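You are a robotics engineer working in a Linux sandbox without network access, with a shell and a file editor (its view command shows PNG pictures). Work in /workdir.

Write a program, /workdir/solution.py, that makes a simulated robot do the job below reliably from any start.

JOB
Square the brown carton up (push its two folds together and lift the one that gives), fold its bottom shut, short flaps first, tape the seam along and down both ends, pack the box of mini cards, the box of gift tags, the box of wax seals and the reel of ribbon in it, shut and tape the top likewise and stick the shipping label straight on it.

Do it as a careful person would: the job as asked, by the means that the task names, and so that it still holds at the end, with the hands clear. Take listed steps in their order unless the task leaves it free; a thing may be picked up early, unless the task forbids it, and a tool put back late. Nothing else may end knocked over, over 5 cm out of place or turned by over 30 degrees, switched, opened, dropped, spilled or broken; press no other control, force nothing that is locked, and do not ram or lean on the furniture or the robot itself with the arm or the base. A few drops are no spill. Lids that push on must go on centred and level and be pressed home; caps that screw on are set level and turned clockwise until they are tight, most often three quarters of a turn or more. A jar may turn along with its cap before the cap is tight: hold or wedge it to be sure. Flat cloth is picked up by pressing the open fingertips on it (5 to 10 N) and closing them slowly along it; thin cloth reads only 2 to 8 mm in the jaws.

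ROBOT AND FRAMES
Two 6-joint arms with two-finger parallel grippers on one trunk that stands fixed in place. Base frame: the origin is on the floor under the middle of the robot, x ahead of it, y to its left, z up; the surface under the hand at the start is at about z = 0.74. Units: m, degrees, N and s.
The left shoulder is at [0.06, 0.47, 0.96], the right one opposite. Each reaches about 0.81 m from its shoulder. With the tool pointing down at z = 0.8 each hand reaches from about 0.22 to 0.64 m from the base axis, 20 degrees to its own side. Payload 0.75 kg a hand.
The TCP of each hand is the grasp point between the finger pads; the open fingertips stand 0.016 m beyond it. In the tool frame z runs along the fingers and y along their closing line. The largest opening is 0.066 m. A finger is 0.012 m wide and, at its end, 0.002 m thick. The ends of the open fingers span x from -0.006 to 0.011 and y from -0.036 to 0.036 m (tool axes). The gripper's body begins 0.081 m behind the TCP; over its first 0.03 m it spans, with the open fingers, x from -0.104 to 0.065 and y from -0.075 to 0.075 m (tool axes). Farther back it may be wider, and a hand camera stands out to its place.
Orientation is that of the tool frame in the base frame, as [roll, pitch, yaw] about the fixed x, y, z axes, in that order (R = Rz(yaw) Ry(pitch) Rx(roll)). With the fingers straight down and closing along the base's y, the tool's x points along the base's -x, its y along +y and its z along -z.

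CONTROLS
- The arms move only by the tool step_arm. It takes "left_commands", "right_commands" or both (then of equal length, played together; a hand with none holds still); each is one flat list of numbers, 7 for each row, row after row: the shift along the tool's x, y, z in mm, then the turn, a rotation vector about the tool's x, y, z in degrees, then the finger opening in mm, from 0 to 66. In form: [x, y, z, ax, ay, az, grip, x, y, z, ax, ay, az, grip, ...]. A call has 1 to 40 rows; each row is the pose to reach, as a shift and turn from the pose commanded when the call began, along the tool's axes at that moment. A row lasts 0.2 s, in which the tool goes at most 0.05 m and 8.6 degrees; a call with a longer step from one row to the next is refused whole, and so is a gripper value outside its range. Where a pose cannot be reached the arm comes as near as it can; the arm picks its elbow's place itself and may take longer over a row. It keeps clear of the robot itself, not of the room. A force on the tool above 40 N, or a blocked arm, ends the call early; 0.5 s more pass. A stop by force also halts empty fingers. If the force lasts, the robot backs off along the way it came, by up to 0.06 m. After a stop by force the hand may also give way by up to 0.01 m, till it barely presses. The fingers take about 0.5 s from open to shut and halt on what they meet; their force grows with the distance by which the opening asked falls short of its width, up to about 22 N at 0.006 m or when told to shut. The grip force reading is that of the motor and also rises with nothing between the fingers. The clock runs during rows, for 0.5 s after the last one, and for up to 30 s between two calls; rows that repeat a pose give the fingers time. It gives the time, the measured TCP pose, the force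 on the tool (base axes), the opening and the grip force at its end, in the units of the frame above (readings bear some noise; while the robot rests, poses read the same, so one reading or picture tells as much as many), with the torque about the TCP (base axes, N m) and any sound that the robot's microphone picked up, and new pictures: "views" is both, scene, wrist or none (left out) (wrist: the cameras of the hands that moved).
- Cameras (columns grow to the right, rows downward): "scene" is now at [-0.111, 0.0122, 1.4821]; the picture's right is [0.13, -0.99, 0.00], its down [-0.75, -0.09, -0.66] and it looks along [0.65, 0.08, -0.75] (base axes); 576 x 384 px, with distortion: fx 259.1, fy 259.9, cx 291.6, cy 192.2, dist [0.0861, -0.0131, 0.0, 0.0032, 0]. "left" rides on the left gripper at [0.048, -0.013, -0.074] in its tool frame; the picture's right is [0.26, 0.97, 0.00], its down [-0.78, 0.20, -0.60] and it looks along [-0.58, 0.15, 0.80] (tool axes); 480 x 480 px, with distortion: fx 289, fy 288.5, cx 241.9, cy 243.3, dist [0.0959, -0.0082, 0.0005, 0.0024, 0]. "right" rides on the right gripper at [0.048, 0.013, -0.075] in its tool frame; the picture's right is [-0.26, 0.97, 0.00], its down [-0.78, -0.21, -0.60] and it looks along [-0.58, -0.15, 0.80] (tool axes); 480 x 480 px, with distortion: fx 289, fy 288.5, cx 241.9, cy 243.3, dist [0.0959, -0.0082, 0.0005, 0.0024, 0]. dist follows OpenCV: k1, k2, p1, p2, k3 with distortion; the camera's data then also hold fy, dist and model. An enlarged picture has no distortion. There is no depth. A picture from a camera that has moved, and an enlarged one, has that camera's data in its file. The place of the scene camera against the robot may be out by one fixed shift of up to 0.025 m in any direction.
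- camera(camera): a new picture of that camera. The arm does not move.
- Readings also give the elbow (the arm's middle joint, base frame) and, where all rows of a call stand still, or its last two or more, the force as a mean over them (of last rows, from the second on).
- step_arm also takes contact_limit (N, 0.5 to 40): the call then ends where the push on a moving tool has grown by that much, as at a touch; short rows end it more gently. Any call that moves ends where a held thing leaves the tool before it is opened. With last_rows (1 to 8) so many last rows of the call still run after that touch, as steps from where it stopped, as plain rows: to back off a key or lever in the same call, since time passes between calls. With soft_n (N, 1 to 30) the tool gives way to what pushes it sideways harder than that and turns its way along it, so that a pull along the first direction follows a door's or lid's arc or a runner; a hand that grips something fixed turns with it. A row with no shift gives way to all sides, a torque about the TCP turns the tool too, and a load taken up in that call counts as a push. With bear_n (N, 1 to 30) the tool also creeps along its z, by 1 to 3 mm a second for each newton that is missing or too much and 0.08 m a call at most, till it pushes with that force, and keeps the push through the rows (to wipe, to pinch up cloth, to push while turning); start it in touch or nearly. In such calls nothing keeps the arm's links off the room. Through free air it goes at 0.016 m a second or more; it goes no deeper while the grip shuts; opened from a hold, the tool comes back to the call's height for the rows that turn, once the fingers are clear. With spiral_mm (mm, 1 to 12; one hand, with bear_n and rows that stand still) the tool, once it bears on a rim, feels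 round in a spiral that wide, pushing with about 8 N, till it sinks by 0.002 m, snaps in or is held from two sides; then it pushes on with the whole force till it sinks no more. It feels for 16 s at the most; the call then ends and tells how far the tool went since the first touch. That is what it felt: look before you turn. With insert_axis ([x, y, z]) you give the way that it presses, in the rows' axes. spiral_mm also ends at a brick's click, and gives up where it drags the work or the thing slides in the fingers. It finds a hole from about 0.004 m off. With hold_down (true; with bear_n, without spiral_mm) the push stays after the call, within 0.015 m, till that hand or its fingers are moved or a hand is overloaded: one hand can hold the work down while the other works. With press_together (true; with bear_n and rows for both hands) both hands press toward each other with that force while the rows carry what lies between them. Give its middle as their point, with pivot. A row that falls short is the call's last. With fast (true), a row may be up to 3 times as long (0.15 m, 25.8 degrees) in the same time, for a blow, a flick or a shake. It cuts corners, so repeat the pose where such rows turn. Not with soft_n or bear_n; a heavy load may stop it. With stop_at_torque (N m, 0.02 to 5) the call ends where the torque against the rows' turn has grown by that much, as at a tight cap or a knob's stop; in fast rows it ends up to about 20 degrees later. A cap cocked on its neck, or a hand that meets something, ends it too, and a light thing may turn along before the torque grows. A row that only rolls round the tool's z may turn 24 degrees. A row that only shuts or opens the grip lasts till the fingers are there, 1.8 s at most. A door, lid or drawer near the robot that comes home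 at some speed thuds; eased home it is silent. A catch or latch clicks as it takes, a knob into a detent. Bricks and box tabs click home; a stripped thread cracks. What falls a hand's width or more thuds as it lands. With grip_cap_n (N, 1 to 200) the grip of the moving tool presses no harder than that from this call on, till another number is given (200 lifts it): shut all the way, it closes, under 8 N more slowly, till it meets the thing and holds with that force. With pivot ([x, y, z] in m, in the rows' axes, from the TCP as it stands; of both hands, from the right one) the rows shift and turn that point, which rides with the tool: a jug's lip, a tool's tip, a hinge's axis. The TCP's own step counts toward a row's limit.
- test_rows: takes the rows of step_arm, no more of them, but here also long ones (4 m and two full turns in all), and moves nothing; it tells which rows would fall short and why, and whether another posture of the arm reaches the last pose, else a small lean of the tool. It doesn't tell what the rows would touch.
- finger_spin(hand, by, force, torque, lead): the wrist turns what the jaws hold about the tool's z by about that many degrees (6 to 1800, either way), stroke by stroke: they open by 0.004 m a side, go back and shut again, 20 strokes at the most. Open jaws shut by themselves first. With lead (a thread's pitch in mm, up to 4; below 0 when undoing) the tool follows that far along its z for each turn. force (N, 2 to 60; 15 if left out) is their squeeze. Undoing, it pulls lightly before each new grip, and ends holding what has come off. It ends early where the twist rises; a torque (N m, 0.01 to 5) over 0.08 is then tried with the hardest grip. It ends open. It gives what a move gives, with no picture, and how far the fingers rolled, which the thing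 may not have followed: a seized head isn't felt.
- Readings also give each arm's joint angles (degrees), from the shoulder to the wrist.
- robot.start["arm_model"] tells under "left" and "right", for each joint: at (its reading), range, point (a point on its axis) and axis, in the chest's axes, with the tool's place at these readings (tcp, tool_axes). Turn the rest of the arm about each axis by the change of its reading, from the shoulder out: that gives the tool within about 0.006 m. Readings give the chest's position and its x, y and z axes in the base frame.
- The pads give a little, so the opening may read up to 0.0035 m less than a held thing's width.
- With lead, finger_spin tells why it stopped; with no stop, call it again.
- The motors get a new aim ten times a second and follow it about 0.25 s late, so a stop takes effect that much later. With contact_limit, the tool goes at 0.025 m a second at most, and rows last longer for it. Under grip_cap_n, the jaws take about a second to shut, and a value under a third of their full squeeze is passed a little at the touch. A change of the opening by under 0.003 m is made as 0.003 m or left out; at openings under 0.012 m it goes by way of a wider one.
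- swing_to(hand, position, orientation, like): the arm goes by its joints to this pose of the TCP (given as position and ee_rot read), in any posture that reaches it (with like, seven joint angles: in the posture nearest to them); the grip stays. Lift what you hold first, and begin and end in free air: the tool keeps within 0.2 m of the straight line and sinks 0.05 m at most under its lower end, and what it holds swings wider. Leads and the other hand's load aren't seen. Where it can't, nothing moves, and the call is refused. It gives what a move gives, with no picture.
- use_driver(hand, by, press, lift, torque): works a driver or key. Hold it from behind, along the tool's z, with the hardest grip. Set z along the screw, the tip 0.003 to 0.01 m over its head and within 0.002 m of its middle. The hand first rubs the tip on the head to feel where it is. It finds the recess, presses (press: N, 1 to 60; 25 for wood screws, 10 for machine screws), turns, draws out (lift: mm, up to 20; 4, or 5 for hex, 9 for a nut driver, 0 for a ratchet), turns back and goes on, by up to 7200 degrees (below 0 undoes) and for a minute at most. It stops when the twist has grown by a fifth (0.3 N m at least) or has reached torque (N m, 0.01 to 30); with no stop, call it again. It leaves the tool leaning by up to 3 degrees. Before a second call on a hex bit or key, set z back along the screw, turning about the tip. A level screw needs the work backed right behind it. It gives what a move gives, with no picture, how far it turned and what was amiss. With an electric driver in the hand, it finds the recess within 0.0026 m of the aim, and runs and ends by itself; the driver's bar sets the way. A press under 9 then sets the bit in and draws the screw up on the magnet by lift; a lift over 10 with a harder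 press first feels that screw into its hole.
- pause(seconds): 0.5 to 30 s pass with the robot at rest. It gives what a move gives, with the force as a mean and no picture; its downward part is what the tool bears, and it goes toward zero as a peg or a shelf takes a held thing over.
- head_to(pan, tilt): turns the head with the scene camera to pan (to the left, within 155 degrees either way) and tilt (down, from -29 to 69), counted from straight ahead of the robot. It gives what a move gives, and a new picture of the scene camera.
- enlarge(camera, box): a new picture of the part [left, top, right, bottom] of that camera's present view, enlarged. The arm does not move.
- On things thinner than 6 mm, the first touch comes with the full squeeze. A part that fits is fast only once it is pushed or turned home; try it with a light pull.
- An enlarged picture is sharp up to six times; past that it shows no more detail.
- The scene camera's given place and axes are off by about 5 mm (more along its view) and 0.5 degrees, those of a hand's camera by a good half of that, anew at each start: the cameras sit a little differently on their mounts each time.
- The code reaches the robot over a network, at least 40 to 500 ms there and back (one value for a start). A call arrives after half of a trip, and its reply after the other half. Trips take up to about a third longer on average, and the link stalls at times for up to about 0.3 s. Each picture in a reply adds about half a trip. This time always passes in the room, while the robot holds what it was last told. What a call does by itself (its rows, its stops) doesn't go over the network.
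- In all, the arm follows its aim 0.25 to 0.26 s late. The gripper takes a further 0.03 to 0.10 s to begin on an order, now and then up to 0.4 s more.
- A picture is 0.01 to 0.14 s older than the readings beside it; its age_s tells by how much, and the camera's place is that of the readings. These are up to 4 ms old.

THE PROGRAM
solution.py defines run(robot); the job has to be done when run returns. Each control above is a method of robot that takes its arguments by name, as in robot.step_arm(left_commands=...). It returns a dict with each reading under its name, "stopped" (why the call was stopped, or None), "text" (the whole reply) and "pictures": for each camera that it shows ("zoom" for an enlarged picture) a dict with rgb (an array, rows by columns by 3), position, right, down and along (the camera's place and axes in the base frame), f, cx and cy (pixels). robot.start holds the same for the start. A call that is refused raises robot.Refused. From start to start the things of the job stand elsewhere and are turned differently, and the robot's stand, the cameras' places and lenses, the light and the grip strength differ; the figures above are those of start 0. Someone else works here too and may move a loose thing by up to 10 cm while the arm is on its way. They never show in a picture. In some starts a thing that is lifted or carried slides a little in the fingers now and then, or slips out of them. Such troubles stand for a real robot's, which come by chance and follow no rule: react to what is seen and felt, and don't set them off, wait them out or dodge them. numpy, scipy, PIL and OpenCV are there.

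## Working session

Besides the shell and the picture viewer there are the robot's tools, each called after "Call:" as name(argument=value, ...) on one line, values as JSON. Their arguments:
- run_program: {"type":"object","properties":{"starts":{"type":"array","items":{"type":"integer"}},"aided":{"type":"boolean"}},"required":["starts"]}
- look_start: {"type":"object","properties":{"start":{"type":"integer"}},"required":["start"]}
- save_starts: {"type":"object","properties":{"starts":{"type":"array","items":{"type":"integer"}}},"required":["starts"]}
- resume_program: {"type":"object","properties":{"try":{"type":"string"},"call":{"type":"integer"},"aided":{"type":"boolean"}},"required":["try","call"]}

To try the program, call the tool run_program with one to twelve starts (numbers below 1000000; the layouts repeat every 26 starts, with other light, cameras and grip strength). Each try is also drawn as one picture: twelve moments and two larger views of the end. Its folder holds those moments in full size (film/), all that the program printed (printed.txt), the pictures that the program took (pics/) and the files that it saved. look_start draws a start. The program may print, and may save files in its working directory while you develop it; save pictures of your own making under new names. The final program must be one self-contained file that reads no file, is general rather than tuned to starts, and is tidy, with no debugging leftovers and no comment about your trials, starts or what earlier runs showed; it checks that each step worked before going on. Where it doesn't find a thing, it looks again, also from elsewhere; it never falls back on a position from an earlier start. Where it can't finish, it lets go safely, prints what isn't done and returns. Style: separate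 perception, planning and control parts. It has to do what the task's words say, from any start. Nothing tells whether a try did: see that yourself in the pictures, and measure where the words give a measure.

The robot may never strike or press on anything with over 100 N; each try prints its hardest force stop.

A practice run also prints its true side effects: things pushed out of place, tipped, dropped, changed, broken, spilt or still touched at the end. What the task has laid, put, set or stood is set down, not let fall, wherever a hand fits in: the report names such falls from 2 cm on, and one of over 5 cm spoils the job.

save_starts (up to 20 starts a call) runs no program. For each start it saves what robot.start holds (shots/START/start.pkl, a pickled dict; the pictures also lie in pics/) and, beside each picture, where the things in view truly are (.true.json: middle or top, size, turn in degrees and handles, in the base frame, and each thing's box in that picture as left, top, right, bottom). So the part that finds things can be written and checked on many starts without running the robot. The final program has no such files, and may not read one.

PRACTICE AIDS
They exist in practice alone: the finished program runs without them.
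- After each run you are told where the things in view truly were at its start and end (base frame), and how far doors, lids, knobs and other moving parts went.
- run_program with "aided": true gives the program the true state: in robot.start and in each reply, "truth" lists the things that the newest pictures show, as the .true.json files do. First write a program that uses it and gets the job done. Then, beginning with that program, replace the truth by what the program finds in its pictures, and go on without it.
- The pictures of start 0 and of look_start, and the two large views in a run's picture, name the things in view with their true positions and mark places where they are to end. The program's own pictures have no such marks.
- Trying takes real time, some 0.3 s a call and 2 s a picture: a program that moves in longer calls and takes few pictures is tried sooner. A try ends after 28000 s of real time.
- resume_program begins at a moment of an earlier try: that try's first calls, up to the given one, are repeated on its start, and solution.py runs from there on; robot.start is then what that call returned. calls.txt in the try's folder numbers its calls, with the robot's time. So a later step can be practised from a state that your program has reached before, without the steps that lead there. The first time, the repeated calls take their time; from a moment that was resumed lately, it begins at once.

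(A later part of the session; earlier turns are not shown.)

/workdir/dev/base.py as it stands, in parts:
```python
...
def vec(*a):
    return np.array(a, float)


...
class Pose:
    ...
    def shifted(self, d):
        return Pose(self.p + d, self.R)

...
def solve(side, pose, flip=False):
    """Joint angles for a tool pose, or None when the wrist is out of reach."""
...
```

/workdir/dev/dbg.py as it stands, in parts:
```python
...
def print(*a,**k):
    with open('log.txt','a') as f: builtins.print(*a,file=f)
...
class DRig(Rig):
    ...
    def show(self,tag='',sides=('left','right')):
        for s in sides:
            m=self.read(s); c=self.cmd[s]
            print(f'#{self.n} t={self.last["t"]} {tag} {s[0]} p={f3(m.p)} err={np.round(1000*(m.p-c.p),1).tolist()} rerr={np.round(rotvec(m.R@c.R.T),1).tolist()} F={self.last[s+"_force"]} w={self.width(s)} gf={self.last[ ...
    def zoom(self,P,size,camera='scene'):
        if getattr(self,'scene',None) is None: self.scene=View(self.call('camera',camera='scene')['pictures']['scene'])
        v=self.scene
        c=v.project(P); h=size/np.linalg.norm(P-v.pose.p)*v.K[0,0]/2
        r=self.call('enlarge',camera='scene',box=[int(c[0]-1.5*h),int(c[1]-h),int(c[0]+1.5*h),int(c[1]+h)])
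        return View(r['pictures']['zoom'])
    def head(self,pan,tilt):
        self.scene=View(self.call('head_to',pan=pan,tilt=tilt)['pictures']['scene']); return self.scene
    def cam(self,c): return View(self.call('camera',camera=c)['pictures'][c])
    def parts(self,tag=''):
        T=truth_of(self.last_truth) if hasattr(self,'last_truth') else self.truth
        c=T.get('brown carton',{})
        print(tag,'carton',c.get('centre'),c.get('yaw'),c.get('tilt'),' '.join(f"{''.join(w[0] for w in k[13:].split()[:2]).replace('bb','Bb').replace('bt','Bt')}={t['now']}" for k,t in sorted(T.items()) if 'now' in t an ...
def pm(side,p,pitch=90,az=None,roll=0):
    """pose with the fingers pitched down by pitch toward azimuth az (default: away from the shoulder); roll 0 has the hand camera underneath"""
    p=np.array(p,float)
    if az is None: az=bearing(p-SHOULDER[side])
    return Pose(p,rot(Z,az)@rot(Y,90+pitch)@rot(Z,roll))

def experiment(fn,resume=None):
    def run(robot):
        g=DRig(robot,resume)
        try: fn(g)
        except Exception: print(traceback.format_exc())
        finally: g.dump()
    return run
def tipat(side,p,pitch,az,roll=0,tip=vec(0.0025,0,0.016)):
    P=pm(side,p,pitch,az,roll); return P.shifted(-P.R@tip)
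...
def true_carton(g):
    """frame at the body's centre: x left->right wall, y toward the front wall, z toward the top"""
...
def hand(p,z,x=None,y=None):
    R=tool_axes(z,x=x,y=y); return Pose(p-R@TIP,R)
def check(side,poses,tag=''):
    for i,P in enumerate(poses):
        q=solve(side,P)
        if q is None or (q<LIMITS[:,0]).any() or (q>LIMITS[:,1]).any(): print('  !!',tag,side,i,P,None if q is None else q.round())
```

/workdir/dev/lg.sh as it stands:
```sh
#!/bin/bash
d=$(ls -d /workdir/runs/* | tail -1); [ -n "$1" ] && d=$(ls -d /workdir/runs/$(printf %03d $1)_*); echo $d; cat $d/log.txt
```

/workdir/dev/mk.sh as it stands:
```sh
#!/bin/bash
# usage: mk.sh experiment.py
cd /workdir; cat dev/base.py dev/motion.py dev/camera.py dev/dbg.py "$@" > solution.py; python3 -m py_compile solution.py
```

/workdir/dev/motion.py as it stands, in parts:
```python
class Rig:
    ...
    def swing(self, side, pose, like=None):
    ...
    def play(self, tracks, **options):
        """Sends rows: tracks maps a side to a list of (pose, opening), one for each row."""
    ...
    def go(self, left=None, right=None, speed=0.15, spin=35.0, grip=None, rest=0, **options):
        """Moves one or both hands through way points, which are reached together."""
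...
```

View /workdir/start0/pics/000_scene.png

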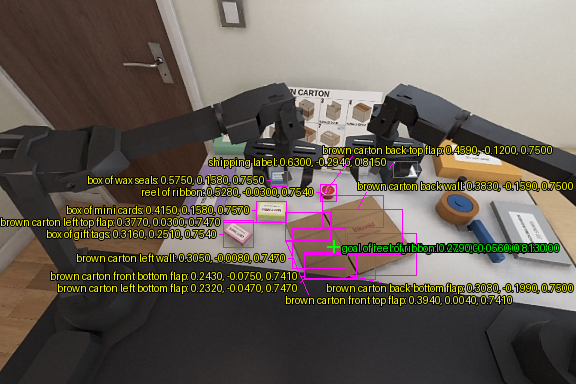

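```bash
cd /workdir; cat > exp/e18.py <<'E'
def main(g):
    g.head(0,42)
    C,w=true_carton(g); print(C,w)
    def look(tag): g.zoom(C.p+0.04*Z,0.33); g.parts(tag)
    SG=dict(left=-1,right=1); ex,ey,_=C.R.T
    def at(s,a,r=0.05,gap=0.004):
        i=-SG[s]*ey; c,n=np.cos(np.radians(a)),np.sin(np.radians(a))
        H=C@vec(0,SG[s]*0.0715,-0.051)
        return tipat(s,H+r*(Z*c+i*n)+gap*(Z*n-i*c)-0.006*Z,dict(left=32,right=45)[s],dict(left=-92,right=60)[s])
    for s in SG:
        P=at(s,0,0.13,0.03).shifted(SG[s]*0.1*ex); g.swing(s,P,like=solve(s,P))
    W={s:[at(s,0,0.12,0.035),at(s,0,gap=0.03)] for s in SG}
    for s in W: check(s,W[s])
    g.go(**W); look('pre')
    for a in (15,30,45,65,90):
        r=g.go(**{s:at(s,a) for s in SG},speed=0.05); g.show(f'{a}'); look(f'{a}')
        if r['stopped']: break
run=experiment(main,('023_start16',87))
E
dev/mk.sh exp/e18.py
```

```text
(no output)
```

Call:
resume_program(try="023_start16", call=87, aided=true)

```text
start 16: the program ran to its end; ended at 138 s after 13 calls; force stops 1, the hardest at 40 N; side effects: order front bottom is still touched; order back bottom is still touched; picture: runs/024_start16/film.png
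truly, at the start (base frame, m): brown carton middle [0.44, 0.0, 0.741], turned -90.0 degrees; box of mini cards middle [0.299, 0.243, 0.757], turned -88.0 degrees; brown carton inside top [0.395, 0.0, 0.813], turned -90.0 degrees; box of gift tags middle [0.345, 0.384, 0.754], turned -103.0 degrees; box of wax seals middle [0.606, 0.231, 0.755], turned -131.0 degrees; reel of ribbon middle [0.492, 0.278, 0.754], turned -41.0 degrees; shipping label middle [0.648, -0.27, 0.815], turned -90.0 degrees; brown carton back bottom flap middle [0.355, -0.14, 0.75], turned to 0.0 degrees (shut 90.0, open 0.0); brown carton front bottom flap middle [0.355, 0.0, 0.741], turned to 0.0 degrees (shut 90.0, open 0.0); brown carton back wall middle [0.44, -0.14, 0.75], turned to 178.0 degrees (shut 90.0, open 0.0); brown carton left bottom flap middle [0.358, 0.03, 0.747], turned to 0.0 degrees (shut 90.0, open 0.0); brown carton left wall middle [0.44, 0.03, 0.747], turned to 2.0 degrees (shut 90.0, open 0.0); brown carton back top flap middle [0.525, -0.14, 0.75], turned to 0.0 degrees (shut 90.0, open 0.0); brown carton front top flap middle [0.525, 0.0, 0.741], turned to 0.0 degrees (shut 90.0, open 0.0); brown carton left top flap middle [0.522, 0.03, 0.747], turned to 0.0 degrees (shut 90.0, open 0.0); blue tape gun middle [0.474, -0.416, 0.769], turned 10.0 degrees
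truly, at the end (base frame, m): brown carton middle [0.333, -0.007, 0.86], turned -79.0 degrees; box of mini cards middle [0.299, 0.243, 0.757], turned -88.0 degrees; box of gift tags middle [0.345, 0.384, 0.754], turned -103.0 degrees; box of wax seals middle [0.606, 0.231, 0.755], turned -131.0 degrees; reel of ribbon middle [0.493, 0.297, 0.754], turned -41.0 degrees; shipping label middle [0.648, -0.27, 0.815], turned -90.0 degrees; brown carton back bottom flap middle [0.468, 0.015, 0.947], turned to 8.6 degrees (shut 90.0, open 0.0); brown carton front bottom flap middle [0.345, -0.005, 0.943], turned to 21.8 degrees (shut 90.0, open 0.0); brown carton back wall middle [0.475, 0.017, 0.862], turned to 91.4 degrees (shut 90.0, open 0.0); brown carton right bottom flap middle [0.417, -0.061, 0.914], turned to 79.2 degrees (shut 90.0, open 0.0); brown carton left bottom flap middle [0.39, 0.069, 0.91], turned to 85.3 degrees (shut 90.0, open 0.0); brown carton right wall middle [0.423, -0.095, 0.861], turned to 88.6 degrees (shut 90.0, open 0.0); brown carton left wall middle [0.385, 0.104, 0.861], turned to 88.6 degrees (shut 90.0, open 0.0); brown carton front top flap middle [0.339, -0.006, 0.775], turned to 7.9 degrees (shut 90.0, open 0.0); brown carton left top flap middle [0.386, 0.105, 0.779], turned to -0.0 degrees (shut 90.0, open 0.0); brown carton right top flap middle [0.424, -0.095, 0.779], turned to -0.0 degrees (shut 90.0, open 0.0)
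truly, parts that move: brown carton back bottom flap turns from 90 (shut) to 0 (open) degrees: 0 at the start, -3.2 to 13.7 on the way, 8.6 at the end; brown carton front bottom flap turns from 90 (shut) to 0 (open) degrees: 0 at the start, -0.5 to 21.9 on the way, 21.8 at the end; brown carton back wall turns from 90 (shut) to 0 (open) degrees: 178 at the start, 90.2 to 178 on the way, 91.4 at the end; brown carton left bottom flap turns from 90 (shut) to 0 (open) degrees: 0 at the start, 0 to 148.5 on the way, 85.3 at the end; brown carton left wall turns from 90 (shut) to 0 (open) degrees: 2 at the start, 2 to 89.8 on the way, 88.6 at the end; brown carton back top flap turns from 90 (shut) to 0 (open) degrees: 0 at the start, 0 to 0 on the way, 0 at the end; brown carton front top flap turns from 90 (shut) to 0 (open) degrees: 0 at the start, 0 to 11.3 on the way, 7.9 at the end; brown carton left top flap turns from 90 (shut) to 0 (open) degrees: 0 at the start, 0 to 0 on the way, -0 at the end
```

```bash
cd /workdir; dev/lg.sh; dev/mm.py 3 0.9 - L6
```

```text
/workdir/runs/024_start16
P([ 0.4043 -0.014   0.86  ] z[-0. -0. -1.] x[-0.03 -1.    0.  ]) 87.7
pre carton [0.333, -0.009, 0.86] -91.0 90 bw=92.3 lb=85.4 lw=87.7 rb=77.4 rw=87.7
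#93 t=133.6 15 l p=[0.4807, 0.0054, 0.9537] err=[13.6, 9.0, -11.2] rerr=[0.5, 0.1, 1.5] F=[23.2, -8.0, 5.7] w=0.0 gf=18.0 q=[35, 38, 71, 63, 51, -89]
#93 t=133.6 15 r p=[0.3247, -0.019, 0.9601] err=[-12.5, 1.3, -7.3] rerr=[-1.0, 0.8, 1.1] F=[-15.9, -14.5, -0.4] w=0.0 gf=25.9 q=[59, 12, 106, 5, 19, -6]
15 carton [0.319, -0.007, 0.861] -91.0 90 Bb=13.7 bw=90.2 fb=14.7 ft=4.8 lb=85.3 lw=89.8 rb=77.8 rw=89.8
#95 t=134.9 30 l p=[0.4801, 0.0137, 0.9542] err=[25.4, 16.9, -6.7] rerr=[0.3, -0.9, 2.7] F=[28.4, -6.5, 8.2] w=0.0 gf=17.6 q=[35, 36, 74, 64, 49, -91]
#95 t=134.9 30 r p=[0.3296, -0.0162, 0.959] err=[-20.0, 4.5, -4.4] rerr=[-0.9, 0.9, 1.9] F=[-22.0, -15.9, 2.5] w=0.0 gf=26.8 q=[58, 12, 105, 8, 19, -10]
30 carton [0.321, -0.007, 0.86] -88.0 90 Bb=13.3 bw=90.4 fb=16.8 ft=7.4 lb=85.3 lw=89.5 rb=78.2 rw=89.5
#97 t=136.2 45 l p=[0.4819, 0.0228, 0.9558] err=[38.2, 25.7, 2.0] rerr=[-0.2, -2.1, 4.1] F=[33.7, -0.6, 12.4] w=0.0 gf=18.1 q=[34, 34, 78, 66, 47, -94]
#97 t=136.2 45 r p=[0.3372, -0.0147, 0.9573] err=[-23.4, 6.3, 1.0] rerr=[-0.8, 0.9, 2.5] F=[-29.2, -20.8, 8.7] w=0.0 gf=26.4 q=[57, 14, 104, 12, 20, -15]
45 carton [0.327, -0.008, 0.86] -83.0 90 Bb=11.8 bw=90.9 fb=20.3 ft=9.0 lb=85.3 lw=89.1 rb=78.8 rw=89.1
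  #99 step_arm stopped=stopped in row 2 (right hand): the force on the tool passed its limit at 40 N (the reading []
#99 t=137.6 65 l p=[0.4864, 0.0306, 0.9594] err=[0.0, 0.0, 0.0] rerr=[0.0, 0.0, 0.0] F=[-8.5, 6.0, -0.7] w=0.0 gf=18.3 q=[33, 33, 80, 68, 46, -96]
#99 t=137.6 65 r p=[0.3434, -0.0132, 0.9561] err=[0.0, 0.0, 0.0] rerr=[0.0, 0.0, 0.0] F=[-2.6, -3.7, -0.3] w=0.0 gf=26.3 q=[56, 14, 103, 15, 19, -18]
65 carton [0.333, -0.007, 0.86] -79.0 89 Bb=8.6 bw=91.4 fb=21.9 ft=7.9 lb=85.3 lw=88.6 rb=79.2 rw=88.6
wall 28 s, sim 137.6
/workdir/runs/024_start16 6 (1554, 690)
```

View /workdir/out/m.png

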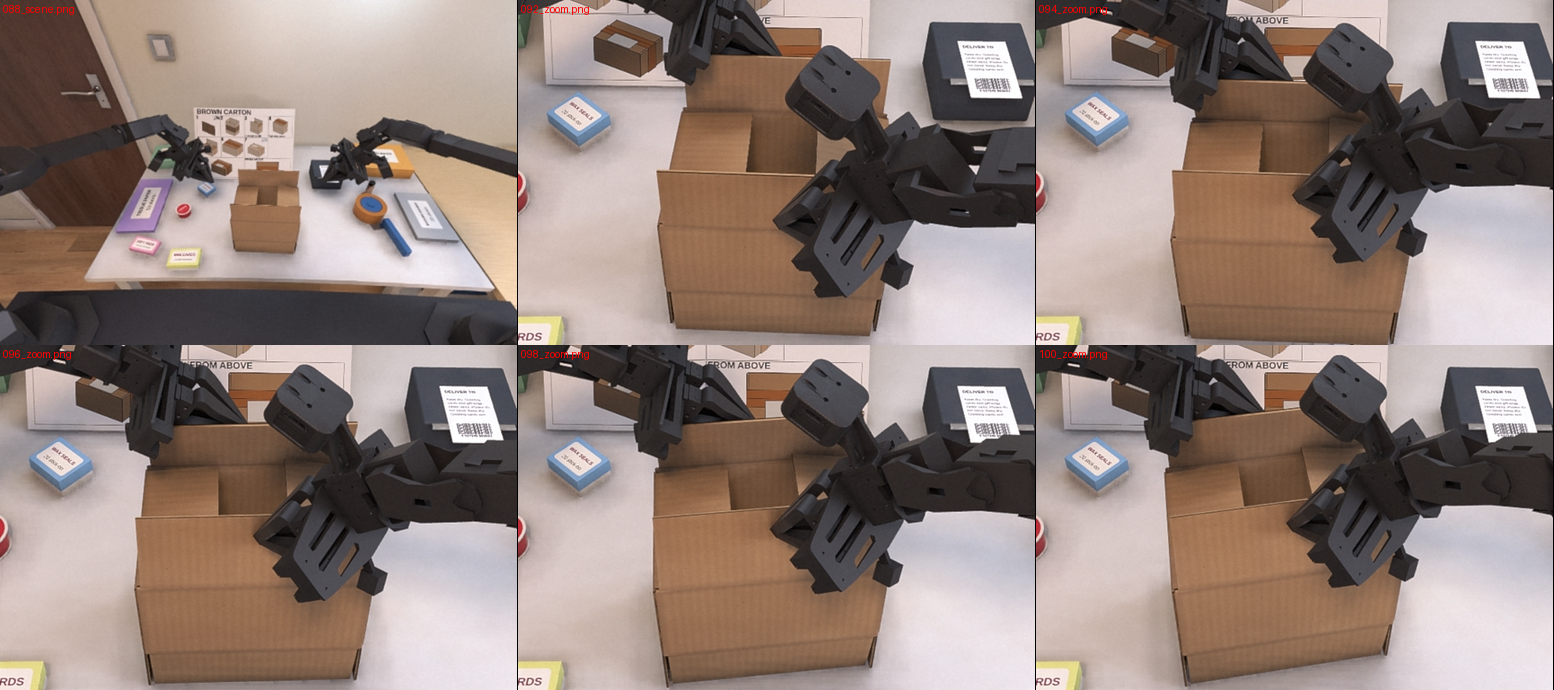

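```bash
cd /workdir
cat > exp/e19.py <<'E'
def main(g):
    g.head(0,42)
    C,w=true_carton(g); print(C,w)
    def look(tag): g.zoom(C.p+0.04*Z,0.36); g.parts(tag)
    SG=dict(left=-1,right=1); ex,ey,_=C.R.T
    for s in ('right','left'):
        o='left' if s=='right' else 'right'
        P=pm(o,(0.3,-0.35*SG[o],1.1)); g.swing(o,P,like=solve(o,P))
        C,w=true_carton(g); ex,ey,_=C.R.T
        H=C@vec(SG[s]*0.1,0,-0.047); i=-SG[s]*ex
        def at(inn,up,tilt=12):
            t=np.radians(tilt)
            return hand(H+inn*i+up*Z+0.0*ey,-Z*np.cos(t)-ey*np.sin(t),x=ey)
        P=at(0.012,0.1); print(solve(s,P).round()); g.swing(s,P,like=solve(s,P))
        g.go(**{s:at(0.012,0.02)},grip=46); look('pre'); g.cam(s)
        g.go(**{s:at(0.012,-0.033)},speed=0.05); g.show('down',[s]); look('down')
        for op in (26,18):
            g.go(**{s:at(op/2000-0.003,-0.033)},grip=op,rest=2); g.show(f'{op}',[s]); look(f'{op}')
        g.go(**{s:at(0.012,-0.033)},grip=46,rest=1)
        g.go(**{s:at(0.012,0.1)}); look('free')
run=experiment(main,('023_start16',87))
E
dev/mk.sh exp/e19.py
```

```text
(no output)
```

Call:
resume_program(try="023_start16", call=87, aided=true)

```text
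start 16: the program ran to its end; ended at 151 s after 29 calls; force stops 0; side effects: none; picture: runs/025_start16/film.png
truly, at the start (base frame, m): brown carton middle [0.44, 0.0, 0.741], turned -90.0 degrees; box of mini cards middle [0.299, 0.243, 0.757], turned -88.0 degrees; brown carton inside top [0.395, 0.0, 0.813], turned -90.0 degrees; box of gift tags middle [0.345, 0.384, 0.754], turned -103.0 degrees; box of wax seals middle [0.606, 0.231, 0.755], turned -131.0 degrees; reel of ribbon middle [0.492, 0.278, 0.754], turned -41.0 degrees; shipping label middle [0.648, -0.27, 0.815], turned -90.0 degrees; brown carton back bottom flap middle [0.355, -0.14, 0.75], turned to 0.0 degrees (shut 90.0, open 0.0); brown carton front bottom flap middle [0.355, 0.0, 0.741], turned to 0.0 degrees (shut 90.0, open 0.0); brown carton back wall middle [0.44, -0.14, 0.75], turned to 178.0 degrees (shut 90.0, open 0.0); brown carton left bottom flap middle [0.358, 0.03, 0.747], turned to 0.0 degrees (shut 90.0, open 0.0); brown carton left wall middle [0.44, 0.03, 0.747], turned to 2.0 degrees (shut 90.0, open 0.0); brown carton back top flap middle [0.525, -0.14, 0.75], turned to 0.0 degrees (shut 90.0, open 0.0); brown carton front top flap middle [0.525, 0.0, 0.741], turned to 0.0 degrees (shut 90.0, open 0.0); brown carton left top flap middle [0.522, 0.03, 0.747], turned to 0.0 degrees (shut 90.0, open 0.0); blue tape gun middle [0.474, -0.416, 0.769], turned 10.0 degrees
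truly, at the end (base frame, m): brown carton middle [0.322, -0.011, 0.86], turned -90.0 degrees; box of mini cards middle [0.299, 0.243, 0.757], turned -88.0 degrees; brown carton inside top [0.394, -0.01, 0.905], turned -90.0 degrees; box of gift tags middle [0.345, 0.384, 0.754], turned -103.0 degrees; box of wax seals middle [0.606, 0.231, 0.755], turned -131.0 degrees; reel of ribbon middle [0.493, 0.297, 0.754], turned -41.0 degrees; shipping label middle [0.648, -0.27, 0.815], turned -90.0 degrees; brown carton left bottom flap middle [0.392, 0.053, 0.902], turned to 98.0 degrees (shut 90.0, open 0.0); brown carton front bottom flap middle [0.324, -0.011, 0.946], turned to 2.6 degrees (shut 90.0, open 0.0); brown carton back bottom flap middle [0.466, -0.017, 0.946], turned to -1.4 degrees (shut 90.0, open 0.0); brown carton left wall middle [0.393, 0.088, 0.86], turned to 87.2 degrees (shut 90.0, open 0.0); brown carton right bottom flap middle [0.396, -0.08, 0.913], turned to 80.4 degrees (shut 90.0, open 0.0); brown carton back wall middle [0.465, -0.017, 0.86], turned to 92.8 degrees (shut 90.0, open 0.0); brown carton left top flap middle [0.393, 0.088, 0.778], turned to -0.0 degrees (shut 90.0, open 0.0); brown carton right wall middle [0.394, -0.115, 0.86], turned to 87.2 degrees (shut 90.0, open 0.0); brown carton front top flap middle [0.321, -0.011, 0.775], turned to -1.2 degrees (shut 90.0, open 0.0)
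truly, parts that move: brown carton back bottom flap turns from 90 (shut) to 0 (open) degrees: 0 at the start, -1.6 to 0 on the way, -1.4 at the end; brown carton front bottom flap turns from 90 (shut) to 0 (open) degrees: 0 at the start, 0 to 13.6 on the way, 2.6 at the end; brown carton back wall turns from 90 (shut) to 0 (open) degrees: 178 at the start, 87.5 to 178 on the way, 92.8 at the end; brown carton left bottom flap turns from 90 (shut) to 0 (open) degrees: 0 at the start, 0 to 139.6 on the way, 98 at the end; brown carton left wall turns from 90 (shut) to 0 (open) degrees: 2 at the start, 2 to 92.5 on the way, 87.2 at the end; brown carton back top flap turns from 90 (shut) to 0 (open) degrees: 0 at the start, 0 to 3.2 on the way, 2.9 at the end; brown carton front top flap turns from 90 (shut) to 0 (open) degrees: 0 at the start, -1.9 to 1.9 on the way, -1.2 at the end; brown carton left top flap turns from 90 (shut) to 0 (open) degrees: 0 at the start, 0 to 0 on the way, -0 at the end
```

```bash
cd /workdir; dev/lg.sh; dev/mm.py 4 0.7 - L12
```

```text
/workdir/runs/025_start16
P([ 0.4043 -0.014   0.86  ] z[-0. -0. -1.] x[-0.03 -1.    0.  ]) 87.7
[ 51.  24.  65. -10.  84.  53.]
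pre carton [0.333, -0.009, 0.86] -91.0 90 bw=92.3 lb=85.4 lw=87.7 rb=77.4 rw=87.7
#94 t=131.7 down r p=[0.403, -0.1006, 0.9018] err=[2.2, 1.3, 11.6] rerr=[0.7, -0.5, -0.0] F=[1.8, 1.0, 19.2] w=0.0461 gf=1.4 q=[51, 28, 82, -11, 62, 57]
down carton [0.336, -0.009, 0.86] -91.0 90 Bt=3.2 bw=92.3 fb=7.4 lb=85.3 rb=112.7 rw=87.7
#96 t=133.2 26 r p=[0.4038, -0.1005, 0.9006] err=[3.1, 3.4, 10.4] rerr=[1.2, -0.8, -0.3] F=[6.9, 9.7, 20.0] w=0.0269 gf=3.2 q=[51, 28, 82, -11, 62, 57]
26 carton [0.329, -0.009, 0.861] -87.0 90 bw=87.5 fb=9.2 lb=85.3 rb=128.2 rw=92.5
#98 t=134.7 18 r p=[0.4027, -0.1027, 0.9001] err=[2.1, 5.2, 9.9] rerr=[1.4, -0.6, -0.2] F=[7.8, 11.2, 18.2] w=0.0183 gf=4.4 q=[51, 27, 83, -10, 61, 57]
18 carton [0.322, -0.01, 0.862] -83.0 90 bw=87.5 fb=10.5 lb=85.3 rb=143.1 rw=92.5
free carton [0.323, -0.016, 0.86] -82.0 90 bw=88.8 lb=85.2 lw=91.2 rb=80.6 rw=91.2
[ 55.  25.  62. -11.  87.  63.]
pre carton [0.323, -0.016, 0.86] -82.0 90 bw=88.8 lb=85.2 lw=91.2 rb=80.6
#108 t=144.8 down l p=[0.382, 0.0791, 0.9046] err=[1.6, -3.4, 14.4] rerr=[-1.3, -0.4, -0.2] F=[3.3, -3.3, 21.5] w=0.0461 gf=0.1 q=[54, 29, 80, -11, 65, 67]
down carton [0.325, -0.015, 0.86] -82.0 90 bw=89.1 fb=12.2 lb=116.6 lw=90.9 rb=80.5
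  #110 step_arm stopped=stopped in row 3 (left hand): the held thing left the tool; the commanded pose is now the  []
#110 t=146.8 26 l p=[0.3825, 0.0805, 0.9045] err=[0.0, 0.0, 0.0] rerr=[0.0, 0.0, 0.0] F=[-0.3, -1.4, 4.9] w=0.0256 gf=4.9 q=[55, 29, 80, -12, 65, 68]
26 carton [0.322, -0.016, 0.861] -84.0 90 bw=93.0 fb=13.5 lb=131.1 lw=87.0 rb=80.5
  #112 step_arm stopped=stopped in row 2 (left hand): the held thing left the tool; the commanded pose is now the  []
#112 t=148.0 18 l p=[0.382, 0.0797, 0.907] err=[0.0, 0.0, 0.0] rerr=[0.0, 0.0, 0.0] F=[-6.0, 7.8, -0.6] w=0.0183 gf=2.1 q=[55, 28, 80, -12, 64, 68]
18 carton [0.317, -0.016, 0.86] -88.0 90 bw=93.0 fb=13.4 lb=139.1 lw=87.0 rb=80.5
free carton [0.322, -0.011, 0.86] -90.0 90 bw=92.8 fb=2.6 lb=98.0 lw=87.2 rb=80.4 rw=87.2
wall 48 s, sim 151.0
/workdir/runs/025_start16 12 (1612, 804)
```

View /workdir/out/m.png

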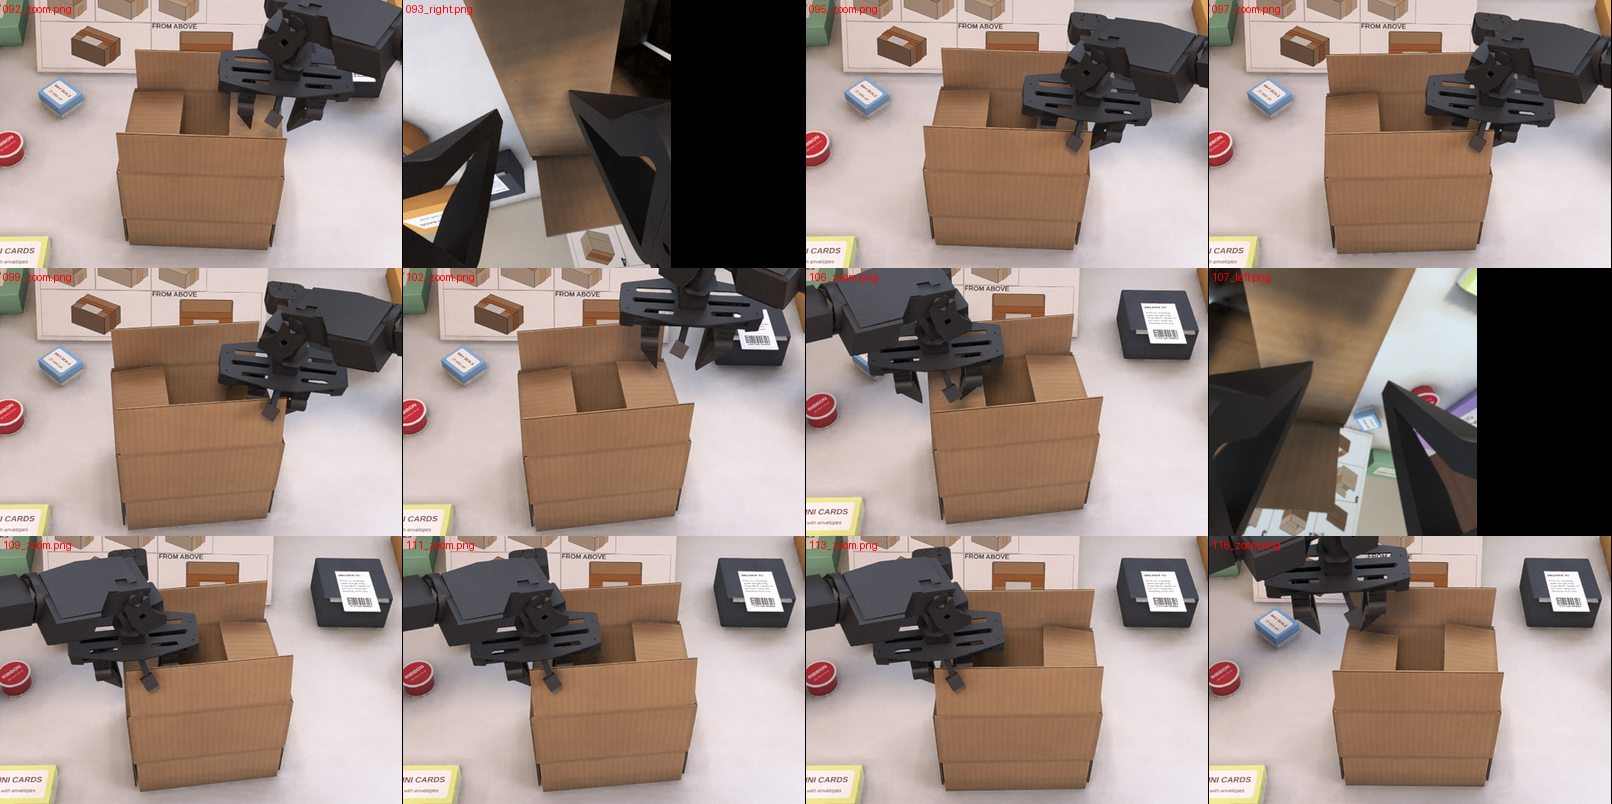

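```bash
cd /workdir; cat > exp/e19.py <<'E'
def main(g):
    g.head(0,42)
    C,w=true_carton(g); print(C,w)
    def look(tag): g.zoom(C.p+0.04*Z,0.36); g.parts(tag)
    SG=dict(left=-1,right=1); ex,ey,_=C.R.T
    for s in ('right','left'):
        o='left' if s=='right' else 'right'
        P=pm(o,(0.3,-0.35*SG[o],1.1)); g.swing(o,P,like=solve(o,P))
        C,w=true_carton(g); ex,ey,_=C.R.T
        H=C@vec(SG[s]*0.1,0,-0.047); i=-SG[s]*ex
        def at(inn,up,tilt=3):
            t=np.radians(tilt)
            return hand(H+inn*i+up*Z-0.012*ey,-Z*np.cos(t)-ey*np.sin(t),x=ey)
        P=at(0.012,0.1); print(solve(s,P).round()); g.swing(s,P,like=solve(s,P))
        g.go(**{s:at(0.012,0.02)},grip=46)
        g.go(**{s:at(0.012,-0.036)},speed=0.05); g.show('down',[s]); look('down')
        for op in (22,15):
            g.play({s:[(at(op/2000-0.003,-0.036),op)]*3}); g.show(f'{op}',[s]); look(f'{op}')
        g.go(**{s:at(0.012,-0.036)},grip=46,rest=1)
        g.go(**{s:at(0.012,0.1)}); look('free')
run=experiment(main,('023_start16',87))
E
dev/mk.sh exp/e19.py
```

```text
(no output)
```

Call:
resume_program(try="023_start16", call=87, aided=true)

```text
start 16: the program ran to its end; ended at 152 s after 25 calls; force stops 0; side effects: none; picture: runs/026_start16/film.png
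truly, at the start (base frame, m): brown carton middle [0.44, 0.0, 0.741], turned -90.0 degrees; box of mini cards middle [0.299, 0.243, 0.757], turned -88.0 degrees; brown carton inside top [0.395, 0.0, 0.813], turned -90.0 degrees; box of gift tags middle [0.345, 0.384, 0.754], turned -103.0 degrees; box of wax seals middle [0.606, 0.231, 0.755], turned -131.0 degrees; reel of ribbon middle [0.492, 0.278, 0.754], turned -41.0 degrees; shipping label middle [0.648, -0.27, 0.815], turned -90.0 degrees; brown carton back bottom flap middle [0.355, -0.14, 0.75], turned to 0.0 degrees (shut 90.0, open 0.0); brown carton front bottom flap middle [0.355, 0.0, 0.741], turned to 0.0 degrees (shut 90.0, open 0.0); brown carton back wall middle [0.44, -0.14, 0.75], turned to 178.0 degrees (shut 90.0, open 0.0); brown carton left bottom flap middle [0.358, 0.03, 0.747], turned to 0.0 degrees (shut 90.0, open 0.0); brown carton left wall middle [0.44, 0.03, 0.747], turned to 2.0 degrees (shut 90.0, open 0.0); brown carton back top flap middle [0.525, -0.14, 0.75], turned to 0.0 degrees (shut 90.0, open 0.0); brown carton front top flap middle [0.525, 0.0, 0.741], turned to 0.0 degrees (shut 90.0, open 0.0); brown carton left top flap middle [0.522, 0.03, 0.747], turned to 0.0 degrees (shut 90.0, open 0.0); blue tape gun middle [0.474, -0.416, 0.769], turned 10.0 degrees
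truly, at the end (base frame, m): brown carton middle [0.33, -0.008, 0.86], turned -88.0 degrees; box of mini cards middle [0.299, 0.243, 0.757], turned -88.0 degrees; brown carton inside top [0.401, -0.005, 0.905], turned -88.0 degrees; box of gift tags middle [0.345, 0.384, 0.754], turned -103.0 degrees; box of wax seals middle [0.606, 0.231, 0.755], turned -131.0 degrees; reel of ribbon middle [0.493, 0.297, 0.754], turned -41.0 degrees; shipping label middle [0.648, -0.27, 0.815], turned -90.0 degrees; brown carton left bottom flap middle [0.397, 0.057, 0.903], turned to 96.3 degrees (shut 90.0, open 0.0); brown carton back bottom flap middle [0.474, -0.009, 0.946], turned to -1.4 degrees (shut 90.0, open 0.0); brown carton front bottom flap middle [0.331, -0.008, 0.946], turned to 1.2 degrees (shut 90.0, open 0.0); brown carton left wall middle [0.397, 0.093, 0.86], turned to 87.2 degrees (shut 90.0, open 0.0); brown carton right bottom flap middle [0.406, -0.075, 0.906], turned to 92.2 degrees (shut 90.0, open 0.0); brown carton back wall middle [0.473, -0.009, 0.86], turned to 92.8 degrees (shut 90.0, open 0.0); brown carton left top flap middle [0.397, 0.093, 0.778], turned to -0.0 degrees (shut 90.0, open 0.0); brown carton right wall middle [0.406, -0.11, 0.86], turned to 87.2 degrees (shut 90.0, open 0.0); brown carton back top flap middle [0.473, -0.009, 0.775], turned to 0.2 degrees (shut 90.0, open 0.0)
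truly, parts that move: brown carton back bottom flap turns from 90 (shut) to 0 (open) degrees: 0 at the start, -1.4 to 0 on the way, -1.4 at the end; brown carton front bottom flap turns from 90 (shut) to 0 (open) degrees: 0 at the start, 0 to 1.3 on the way, 1.2 at the end; brown carton back wall turns from 90 (shut) to 0 (open) degrees: 178 at the start, 92.3 to 178 on the way, 92.8 at the end; brown carton left bottom flap turns from 90 (shut) to 0 (open) degrees: 0 at the start, 0 to 168.3 on the way, 96.3 at the end; brown carton left wall turns from 90 (shut) to 0 (open) degrees: 2 at the start, 2 to 87.7 on the way, 87.2 at the end; brown carton back top flap turns from 90 (shut) to 0 (open) degrees: 0 at the start, 0 to 0.5 on the way, 0.2 at the end; brown carton front top flap turns from 90 (shut) to 0 (open) degrees: 0 at the start, 0 to 2 on the way, 1.2 at the end; brown carton left top flap turns from 90 (shut) to 0 (open) degrees: 0 at the start, 0 to 0 on the way, -0 at the end
```

```bash
cd /workdir; dev/lg.sh; dev/mm.py 4 0.6 - L8
```

```text
/workdir/runs/026_start16
P([ 0.4043 -0.014   0.86  ] z[-0. -0. -1.] x[-0.03 -1.    0.  ]) 87.7
[47. 31. 52. -2. 95. 48.]
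#92 t=131.2 down r p=[0.4167, -0.103, 0.8873] err=[1.4, -0.7, 0.2] rerr=[-0.2, 0.1, -0.1] F=[2.7, 2.7, 6.6] w=0.0456 gf=0.4 q=[47, 34, 72, -2, 71, 49]
down carton [0.333, -0.009, 0.86] -91.0 90 bw=92.3 lb=85.3 rb=127.2 rw=87.7
#94 t=132.7 22 r p=[0.4145, -0.1058, 0.8815] err=[-0.7, 0.5, -5.6] rerr=[-0.7, 0.5, -0.1] F=[6.4, 7.1, 5.5] w=0.0221 gf=0.9 q=[47, 34, 74, -2, 71, 49]
22 carton [0.329, -0.004, 0.862] -90.0 90 bw=92.4 lb=85.1 rb=152.8 rw=87.6
#96 t=134.7 15 r p=[0.4132, -0.1102, 0.8754] err=[-1.9, -0.4, -11.7] rerr=[-1.1, 0.9, -0.2] F=[9.7, 11.0, 3.2] w=0.0134 gf=1.1 q=[46, 34, 75, -2, 70, 49]
15 carton [0.328, -0.004, 0.861] -89.0 90 bw=92.7 lb=84.9 rb=166.5 rw=87.3
free carton [0.327, -0.016, 0.86] -89.0 90 bw=92.7 lb=84.9 lw=87.3 rb=92.6 rw=87.3
[ 50.  38.  39.  -2. 100.  50.]
#104 t=144.9 down l p=[0.4111, 0.0698, 0.8882] err=[-0.1, 0.3, 1.1] rerr=[0.1, 0.1, -0.1] F=[1.7, -1.9, 6.4] w=0.0456 gf=0.0 q=[50, 39, 64, -2, 75, 51]
down carton [0.327, -0.016, 0.86] -89.0 90 bw=92.7 lb=136.0 lw=87.3 rb=92.5
#106 t=146.4 22 l p=[0.4098, 0.0722, 0.8827] err=[-1.4, -1.3, -4.4] rerr=[0.5, 0.5, -0.0] F=[4.5, -6.1, 5.7] w=0.022 gf=0.3 q=[50, 39, 65, -2, 74, 51]
22 carton [0.328, -0.019, 0.862] -88.0 90 bw=92.8 lb=155.6 lw=87.2 rb=92.3
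#108 t=148.6 15 l p=[0.409, 0.0774, 0.8748] err=[-2.2, 0.4, -12.3] rerr=[1.0, 0.9, 0.1] F=[7.6, -7.9, 1.3] w=0.0132 gf=1.5 q=[49, 39, 67, -2, 74, 50]
15 carton [0.33, -0.02, 0.86] -87.0 90 bw=92.8 lb=168.3 lw=87.2 rb=92.2
free carton [0.33, -0.008, 0.86] -88.0 90 bw=92.8 lb=96.3 lw=87.2 rb=92.2 rw=87.2
wall 55 s, sim 151.5
/workdir/runs/026_start16 8 (1380, 460)
```

View /workdir/out/m.png

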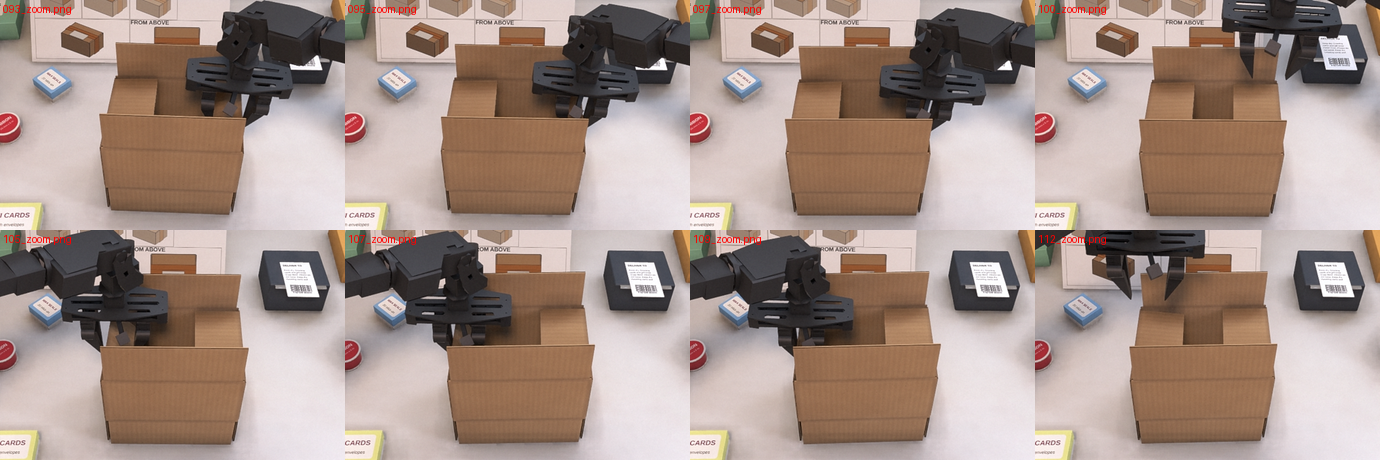

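```bash
cd /workdir
cat > exp/e20.py <<'E'
def main(g):
    g.head(0,42)
    C,w=true_carton(g); print(C,w)
    def look(tag): g.zoom(C.p+0.04*Z,0.33); g.parts(tag)
    SG=dict(left=-1,right=1); ex,ey,_=C.R.T
    def at(s,a,r=0.05,gap=0.004):
        i=-SG[s]*ey; c,n=np.cos(np.radians(a)),np.sin(np.radians(a))
        H=C@vec(0,SG[s]*0.0715,-0.051)
        return tipat(s,H+r*(Z*c+i*n)+gap*(Z*n-i*c)-0.006*Z,dict(left=32,right=45)[s],dict(left=-92,right=60)[s])
    for s in ('left','right'):
        P=at(s,0,0.13,0.03).shifted(SG[s]*0.05*ex); g.swing(s,P,like=solve(s,P))
    W={s:[at(s,0,0.12,0.035),at(s,0,gap=0.03)] for s in SG}
    for s in W: check(s,W[s])
    g.go(**W,grip=0); look('pre')
    for a in (15,30,45,65,90):
        r=g.go(**{s:at(s,a) for s in SG},speed=0.05); g.show(f'{a}'); look(f'{a}')
        if r['stopped']: return
    g.go(**{s:at(s,90).shifted(-0.008*Z) for s in SG},speed=0.05); g.show('press'); look('press')
    g.go(**{s:[at(s,70),at(s,50),at(s,30,0.06),at(s,20,0.12,0.03).shifted(SG[s]*0.08*ex)] for s in SG}); look('free')
run=experiment(main,('026_start16',112))
E
dev/mk.sh exp/e20.py; ls runs/008_start5/pic runs/009_start5/pic runs/010_start5/pic; cat exp/e5.py exp/e6.py exp/e7.py | head -90
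```

```text
runs/008_start5/pic:
001_scene.png
008_right.png
010_zoom.png
012_zoom.png
014_zoom.png
016_zoom.png
017_right.png
021_zoom.png
023_zoom.png
024_right.png
026_zoom.png

runs/009_start5/pic:
027_scene.png
030_zoom.png
032_zoom.png
034_zoom.png
036_zoom.png
038_zoom.png
040_zoom.png
042_zoom.png
044_zoom.png
046_zoom.png
048_zoom.png
050_zoom.png
052_zoom.png

runs/010_start5/pic:
027_scene.png
030_zoom.png
031_left.png
033_zoom.png
035_zoom.png
037_zoom.png
039_zoom.png
041_zoom.png
043_zoom.png
044_left.png
046_zoom.png
048_zoom.png
050_zoom.png
def main(g):
    t=g.truth['blue tape gun']; G=Pose(t['centre'],rot(Z,t['yaw']))
    g.head(-25,42)
    g.swing('left',pm('left',[0.30,0.3,1.05],90,-30))
    P=pm('right',G@vec(-0.102,-0.019,0.0),75,t['yaw'])
    g.go(right=[g.cmd['right'].shifted(0*Z),P.shifted(0.15*Z)],grip=40,speed=0.2)
    reach(g,'right',P.shifted(0.06*Z),1); g.show('above',['right'])
    g.go(right=g.cmd['right'].shifted(-0.06*Z),speed=0.05); g.show('down',['right'])
    g.jaws('right',0); g.show('shut',['right']); g.cam('right'); gun_log(g,'shut')
    P0=g.cmd['right']; ex=G.R[:,0]
    for dz,dx in ((0.08,0.01),(0.16,0.05),(0.22,0.1),(0.30,0.1)):
        g.go(right=P0.shifted(dz*Z+dx*ex),speed=0.08); g.show('up',['right']); g.zoom(g.read('right').p+0.04*X-0.08*Z,0.35); gun_log(g,'up')
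    g.cam('right')
    P1=g.cmd['right']
    g.go(right=P1.shifted(0.03*Z),speed=0.05,rest=4); g.show('up',['right'])
    g.go(right=P1,speed=0.05,rest=4); g.show('dn',['right'])
    for pitch in (60,45):
        g.go(right=pm('right',P1.p,pitch,t['yaw']),spin=20); g.show('pitch',['right']); g.zoom(g.read('right').p+0.04*X-0.08*Z,0.35); gun_log(g,f'pitch{pitch}')
    g.cam('right')
    g.go(right=pm('right',P1.p,80,t['yaw']),spin=20); g.show('pitch',['right']); g.zoom(g.read('right').p+0.04*X-0.08*Z,0.35); gun_log(g,f'pitch80')
run=experiment(main)
def main(g):
    g.head(-12,45)
    GT=gun_in_tool(g); print(GT)
    c=g.truth['brown carton']; yaw=c['yaw']; ex=heading(yaw); C=vec(*c['centre'][:2],0.74)
    lp=lambda z: tipat('left',C-0.06*ex+z*Z,50,yaw+20)
    g.go(left=[lp(0.15),lp(0.0)],grip=40); g.show('hold',['left'])
    def T(s,z,beta): return gun_pose(C+s*ex+(0.011+0.012+z)*Z,yaw,beta)@GT.inv()
    def look(tag,size=0.22):
        r=g.read('right')@GT@ROLLER
        g.zoom(r+0.02*Z,size); G=g.read('right')@gun_in_tool(g); g.show(tag,['right']); print('   roller',f3(G@ROLLER-C),'xg',f3(G.R[:,0]),'zg',f3(G.R[:,2]),'carton',g.truth['brown carton']['centre'],[k for k in g.truth if 'tape' in k])
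    print(solve('right',T(0.06,0.04,10)),solve('right',T(0.2,0.0,10)))
    g.go(right=[T(0.2,0.08,10),T(0.06,0.04,10)],speed=0.1); look('above')
    GT=gun_in_tool(g); print(GT)
    for z in (0.02,0.01,0.0,-0.005): g.go(right=T(0.06,z,10),speed=0.03); look(f'z{z}')
    for s in (0.08,0.12,0.16): g.go(right=T(s,-0.005,10),speed=0.03); look(f's{s}')
    g.go(right=T(0.18,0.04,10),speed=0.03); look('lift')
    g.go(right=T(0.16,0.08,10),speed=0.03); look('lift')
    g.go(right=T(0.10,0.12,10),speed=0.03); look('back')
    g.go(right=T(0.10,0.12,-20),speed=0.05,spin=15); look('tilt')
run=experiment(main,('008_start5',26))
def main(g):
    g.head(-12,45)
    GT=gun_in_tool(g); print(GT)
    c=g.truth['brown carton']; yaw=c['yaw']; ex=heading(yaw); C=vec(*c['centre'][:2],0.74)
    lp=lambda z: tipat('left',C-0.07*ex+z*Z,50,yaw+20)
    g.go(left=[lp(0.15),lp(0.005)],grip=40); g.show('hold',['left'])
    def T(s,z,beta): return gun_pose(C+s*ex+(0.011+0.012+z)*Z,yaw,beta)@GT.inv()
    def look(tag,size=0.22):
        r=g.read('right')@GT@ROLLER
        g.zoom(r+0.0*Z,size); G=g.read('right')@gun_in_tool(g); g.show(tag,['right']); print('   roller',f3(G@ROLLER-C),'xg',f3(G.R[:,0]),'zg',f3(G.R[:,2]),'carton',g.truth['brown carton']['centre'],[k for k in g.truth if 'tape' in k])
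    g.go(right=[T(0.2,0.08,10),T(0.03,0.04,45)],speed=0.1); look('above',0.1); g.cam('left')
    GT=gun_in_tool(g); print(GT)
    for z in (0.0,-0.01,-0.015): g.go(right=T(0.03,z,45),speed=0.03); look(f'z{z}')
    for s in (0.05,0.09,0.13): g.go(right=T(s,-0.015,45),speed=0.03); look(f's{s}')
    g.cam('left')
    g.go(right=T(0.15,0.03,45),speed=0.03); look('lift')
    g.go(right=T(0.15,0.05,10),speed=0.03); look('lift')
    g.go(right=T(0.10,0.08,10),speed=0.03); look('back')
run=experiment(main,('008_start5',26))
```

Call:
resume_program(try="026_start16", call=112, aided=true)

```text
start 16: the program ran to its end; ended at 171 s after 19 calls; force stops 1, the hardest at 40 N; side effects: none; picture: runs/027_start16/film.png
truly, at the start (base frame, m): brown carton middle [0.44, 0.0, 0.741], turned -90.0 degrees; box of mini cards middle [0.299, 0.243, 0.757], turned -88.0 degrees; brown carton inside top [0.395, 0.0, 0.813], turned -90.0 degrees; box of gift tags middle [0.345, 0.384, 0.754], turned -103.0 degrees; box of wax seals middle [0.606, 0.231, 0.755], turned -131.0 degrees; reel of ribbon middle [0.492, 0.278, 0.754], turned -41.0 degrees; shipping label middle [0.648, -0.27, 0.815], turned -90.0 degrees; brown carton back bottom flap middle [0.355, -0.14, 0.75], turned to 0.0 degrees (shut 90.0, open 0.0); brown carton front bottom flap middle [0.355, 0.0, 0.741], turned to 0.0 degrees (shut 90.0, open 0.0); brown carton back wall middle [0.44, -0.14, 0.75], turned to 178.0 degrees (shut 90.0, open 0.0); brown carton left bottom flap middle [0.358, 0.03, 0.747], turned to 0.0 degrees (shut 90.0, open 0.0); brown carton left wall middle [0.44, 0.03, 0.747], turned to 2.0 degrees (shut 90.0, open 0.0); brown carton back top flap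 middle [0.525, -0.14, 0.75], turned to 0.0 degrees (shut 90.0, open 0.0); brown carton front top flap middle [0.525, 0.0, 0.741], turned to 0.0 degrees (shut 90.0, open 0.0); brown carton left top flap middle [0.522, 0.03, 0.747], turned to 0.0 degrees (shut 90.0, open 0.0); blue tape gun middle [0.474, -0.416, 0.769], turned 10.0 degrees
truly, at the end (base frame, m): brown carton middle [0.372, 0.008, 0.86], turned -85.0 degrees; box of mini cards middle [0.299, 0.243, 0.757], turned -88.0 degrees; box of gift tags middle [0.345, 0.384, 0.754], turned -103.0 degrees; box of wax seals middle [0.606, 0.231, 0.755], turned -131.0 degrees; reel of ribbon middle [0.493, 0.297, 0.754], turned -41.0 degrees; shipping label middle [0.648, -0.27, 0.815], turned -90.0 degrees; brown carton back bottom flap middle [0.495, 0.012, 0.94], turned to 34.5 degrees (shut 90.0, open 0.0); brown carton left bottom flap middle [0.436, 0.077, 0.903], turned to 95.9 degrees (shut 90.0, open 0.0); brown carton front bottom flap middle [0.372, 0.008, 0.946], turned to 0.1 degrees (shut 90.0, open 0.0); brown carton left wall middle [0.435, 0.112, 0.86], turned to 87.2 degrees (shut 90.0, open 0.0); brown carton right bottom flap middle [0.451, -0.055, 0.906], turned to 92.1 degrees (shut 90.0, open 0.0); brown carton back wall middle [0.515, 0.014, 0.86], turned to 92.8 degrees (shut 90.0, open 0.0); brown carton right wall middle [0.452, -0.09, 0.86], turned to 87.2 degrees (shut 90.0, open 0.0); brown carton left top flap middle [0.435, 0.113, 0.778], turned to -0.9 degrees (shut 90.0, open 0.0); brown carton back top flap middle [0.518, 0.014, 0.775], turned to -5.3 degrees (shut 90.0, open 0.0); brown carton front top flap middle [0.373, 0.008, 0.775], turned to 1.4 degrees (shut 90.0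, open 0.0)
truly, parts that move: brown carton back bottom flap turns from 90 (shut) to 0 (open) degrees: 0 at the start, -14.3 to 66.4 on the way, 34.5 at the end; brown carton front bottom flap turns from 90 (shut) to 0 (open) degrees: 0 at the start, 0 to 10.9 on the way, 0.1 at the end; brown carton back wall turns from 90 (shut) to 0 (open) degrees: 178 at the start, 92.3 to 178 on the way, 92.8 at the end; brown carton left bottom flap turns from 90 (shut) to 0 (open) degrees: 0 at the start, 0 to 168.3 on the way, 95.9 at the end; brown carton left wall turns from 90 (shut) to 0 (open) degrees: 2 at the start, 2 to 87.7 on the way, 87.2 at the end; brown carton back top flap turns from 90 (shut) to 0 (open) degrees: 0 at the start, -10.7 to 0.5 on the way, -5.3 at the end; brown carton front top flap turns from 90 (shut) to 0 (open) degrees: 0 at the start, 0 to 8.7 on the way, 1.4 at the end; brown carton left top flap turns from 90 (shut) to 0 (open) degrees: 0 at the start, -0.9 to 0 on the way, -0.9 at the end
```

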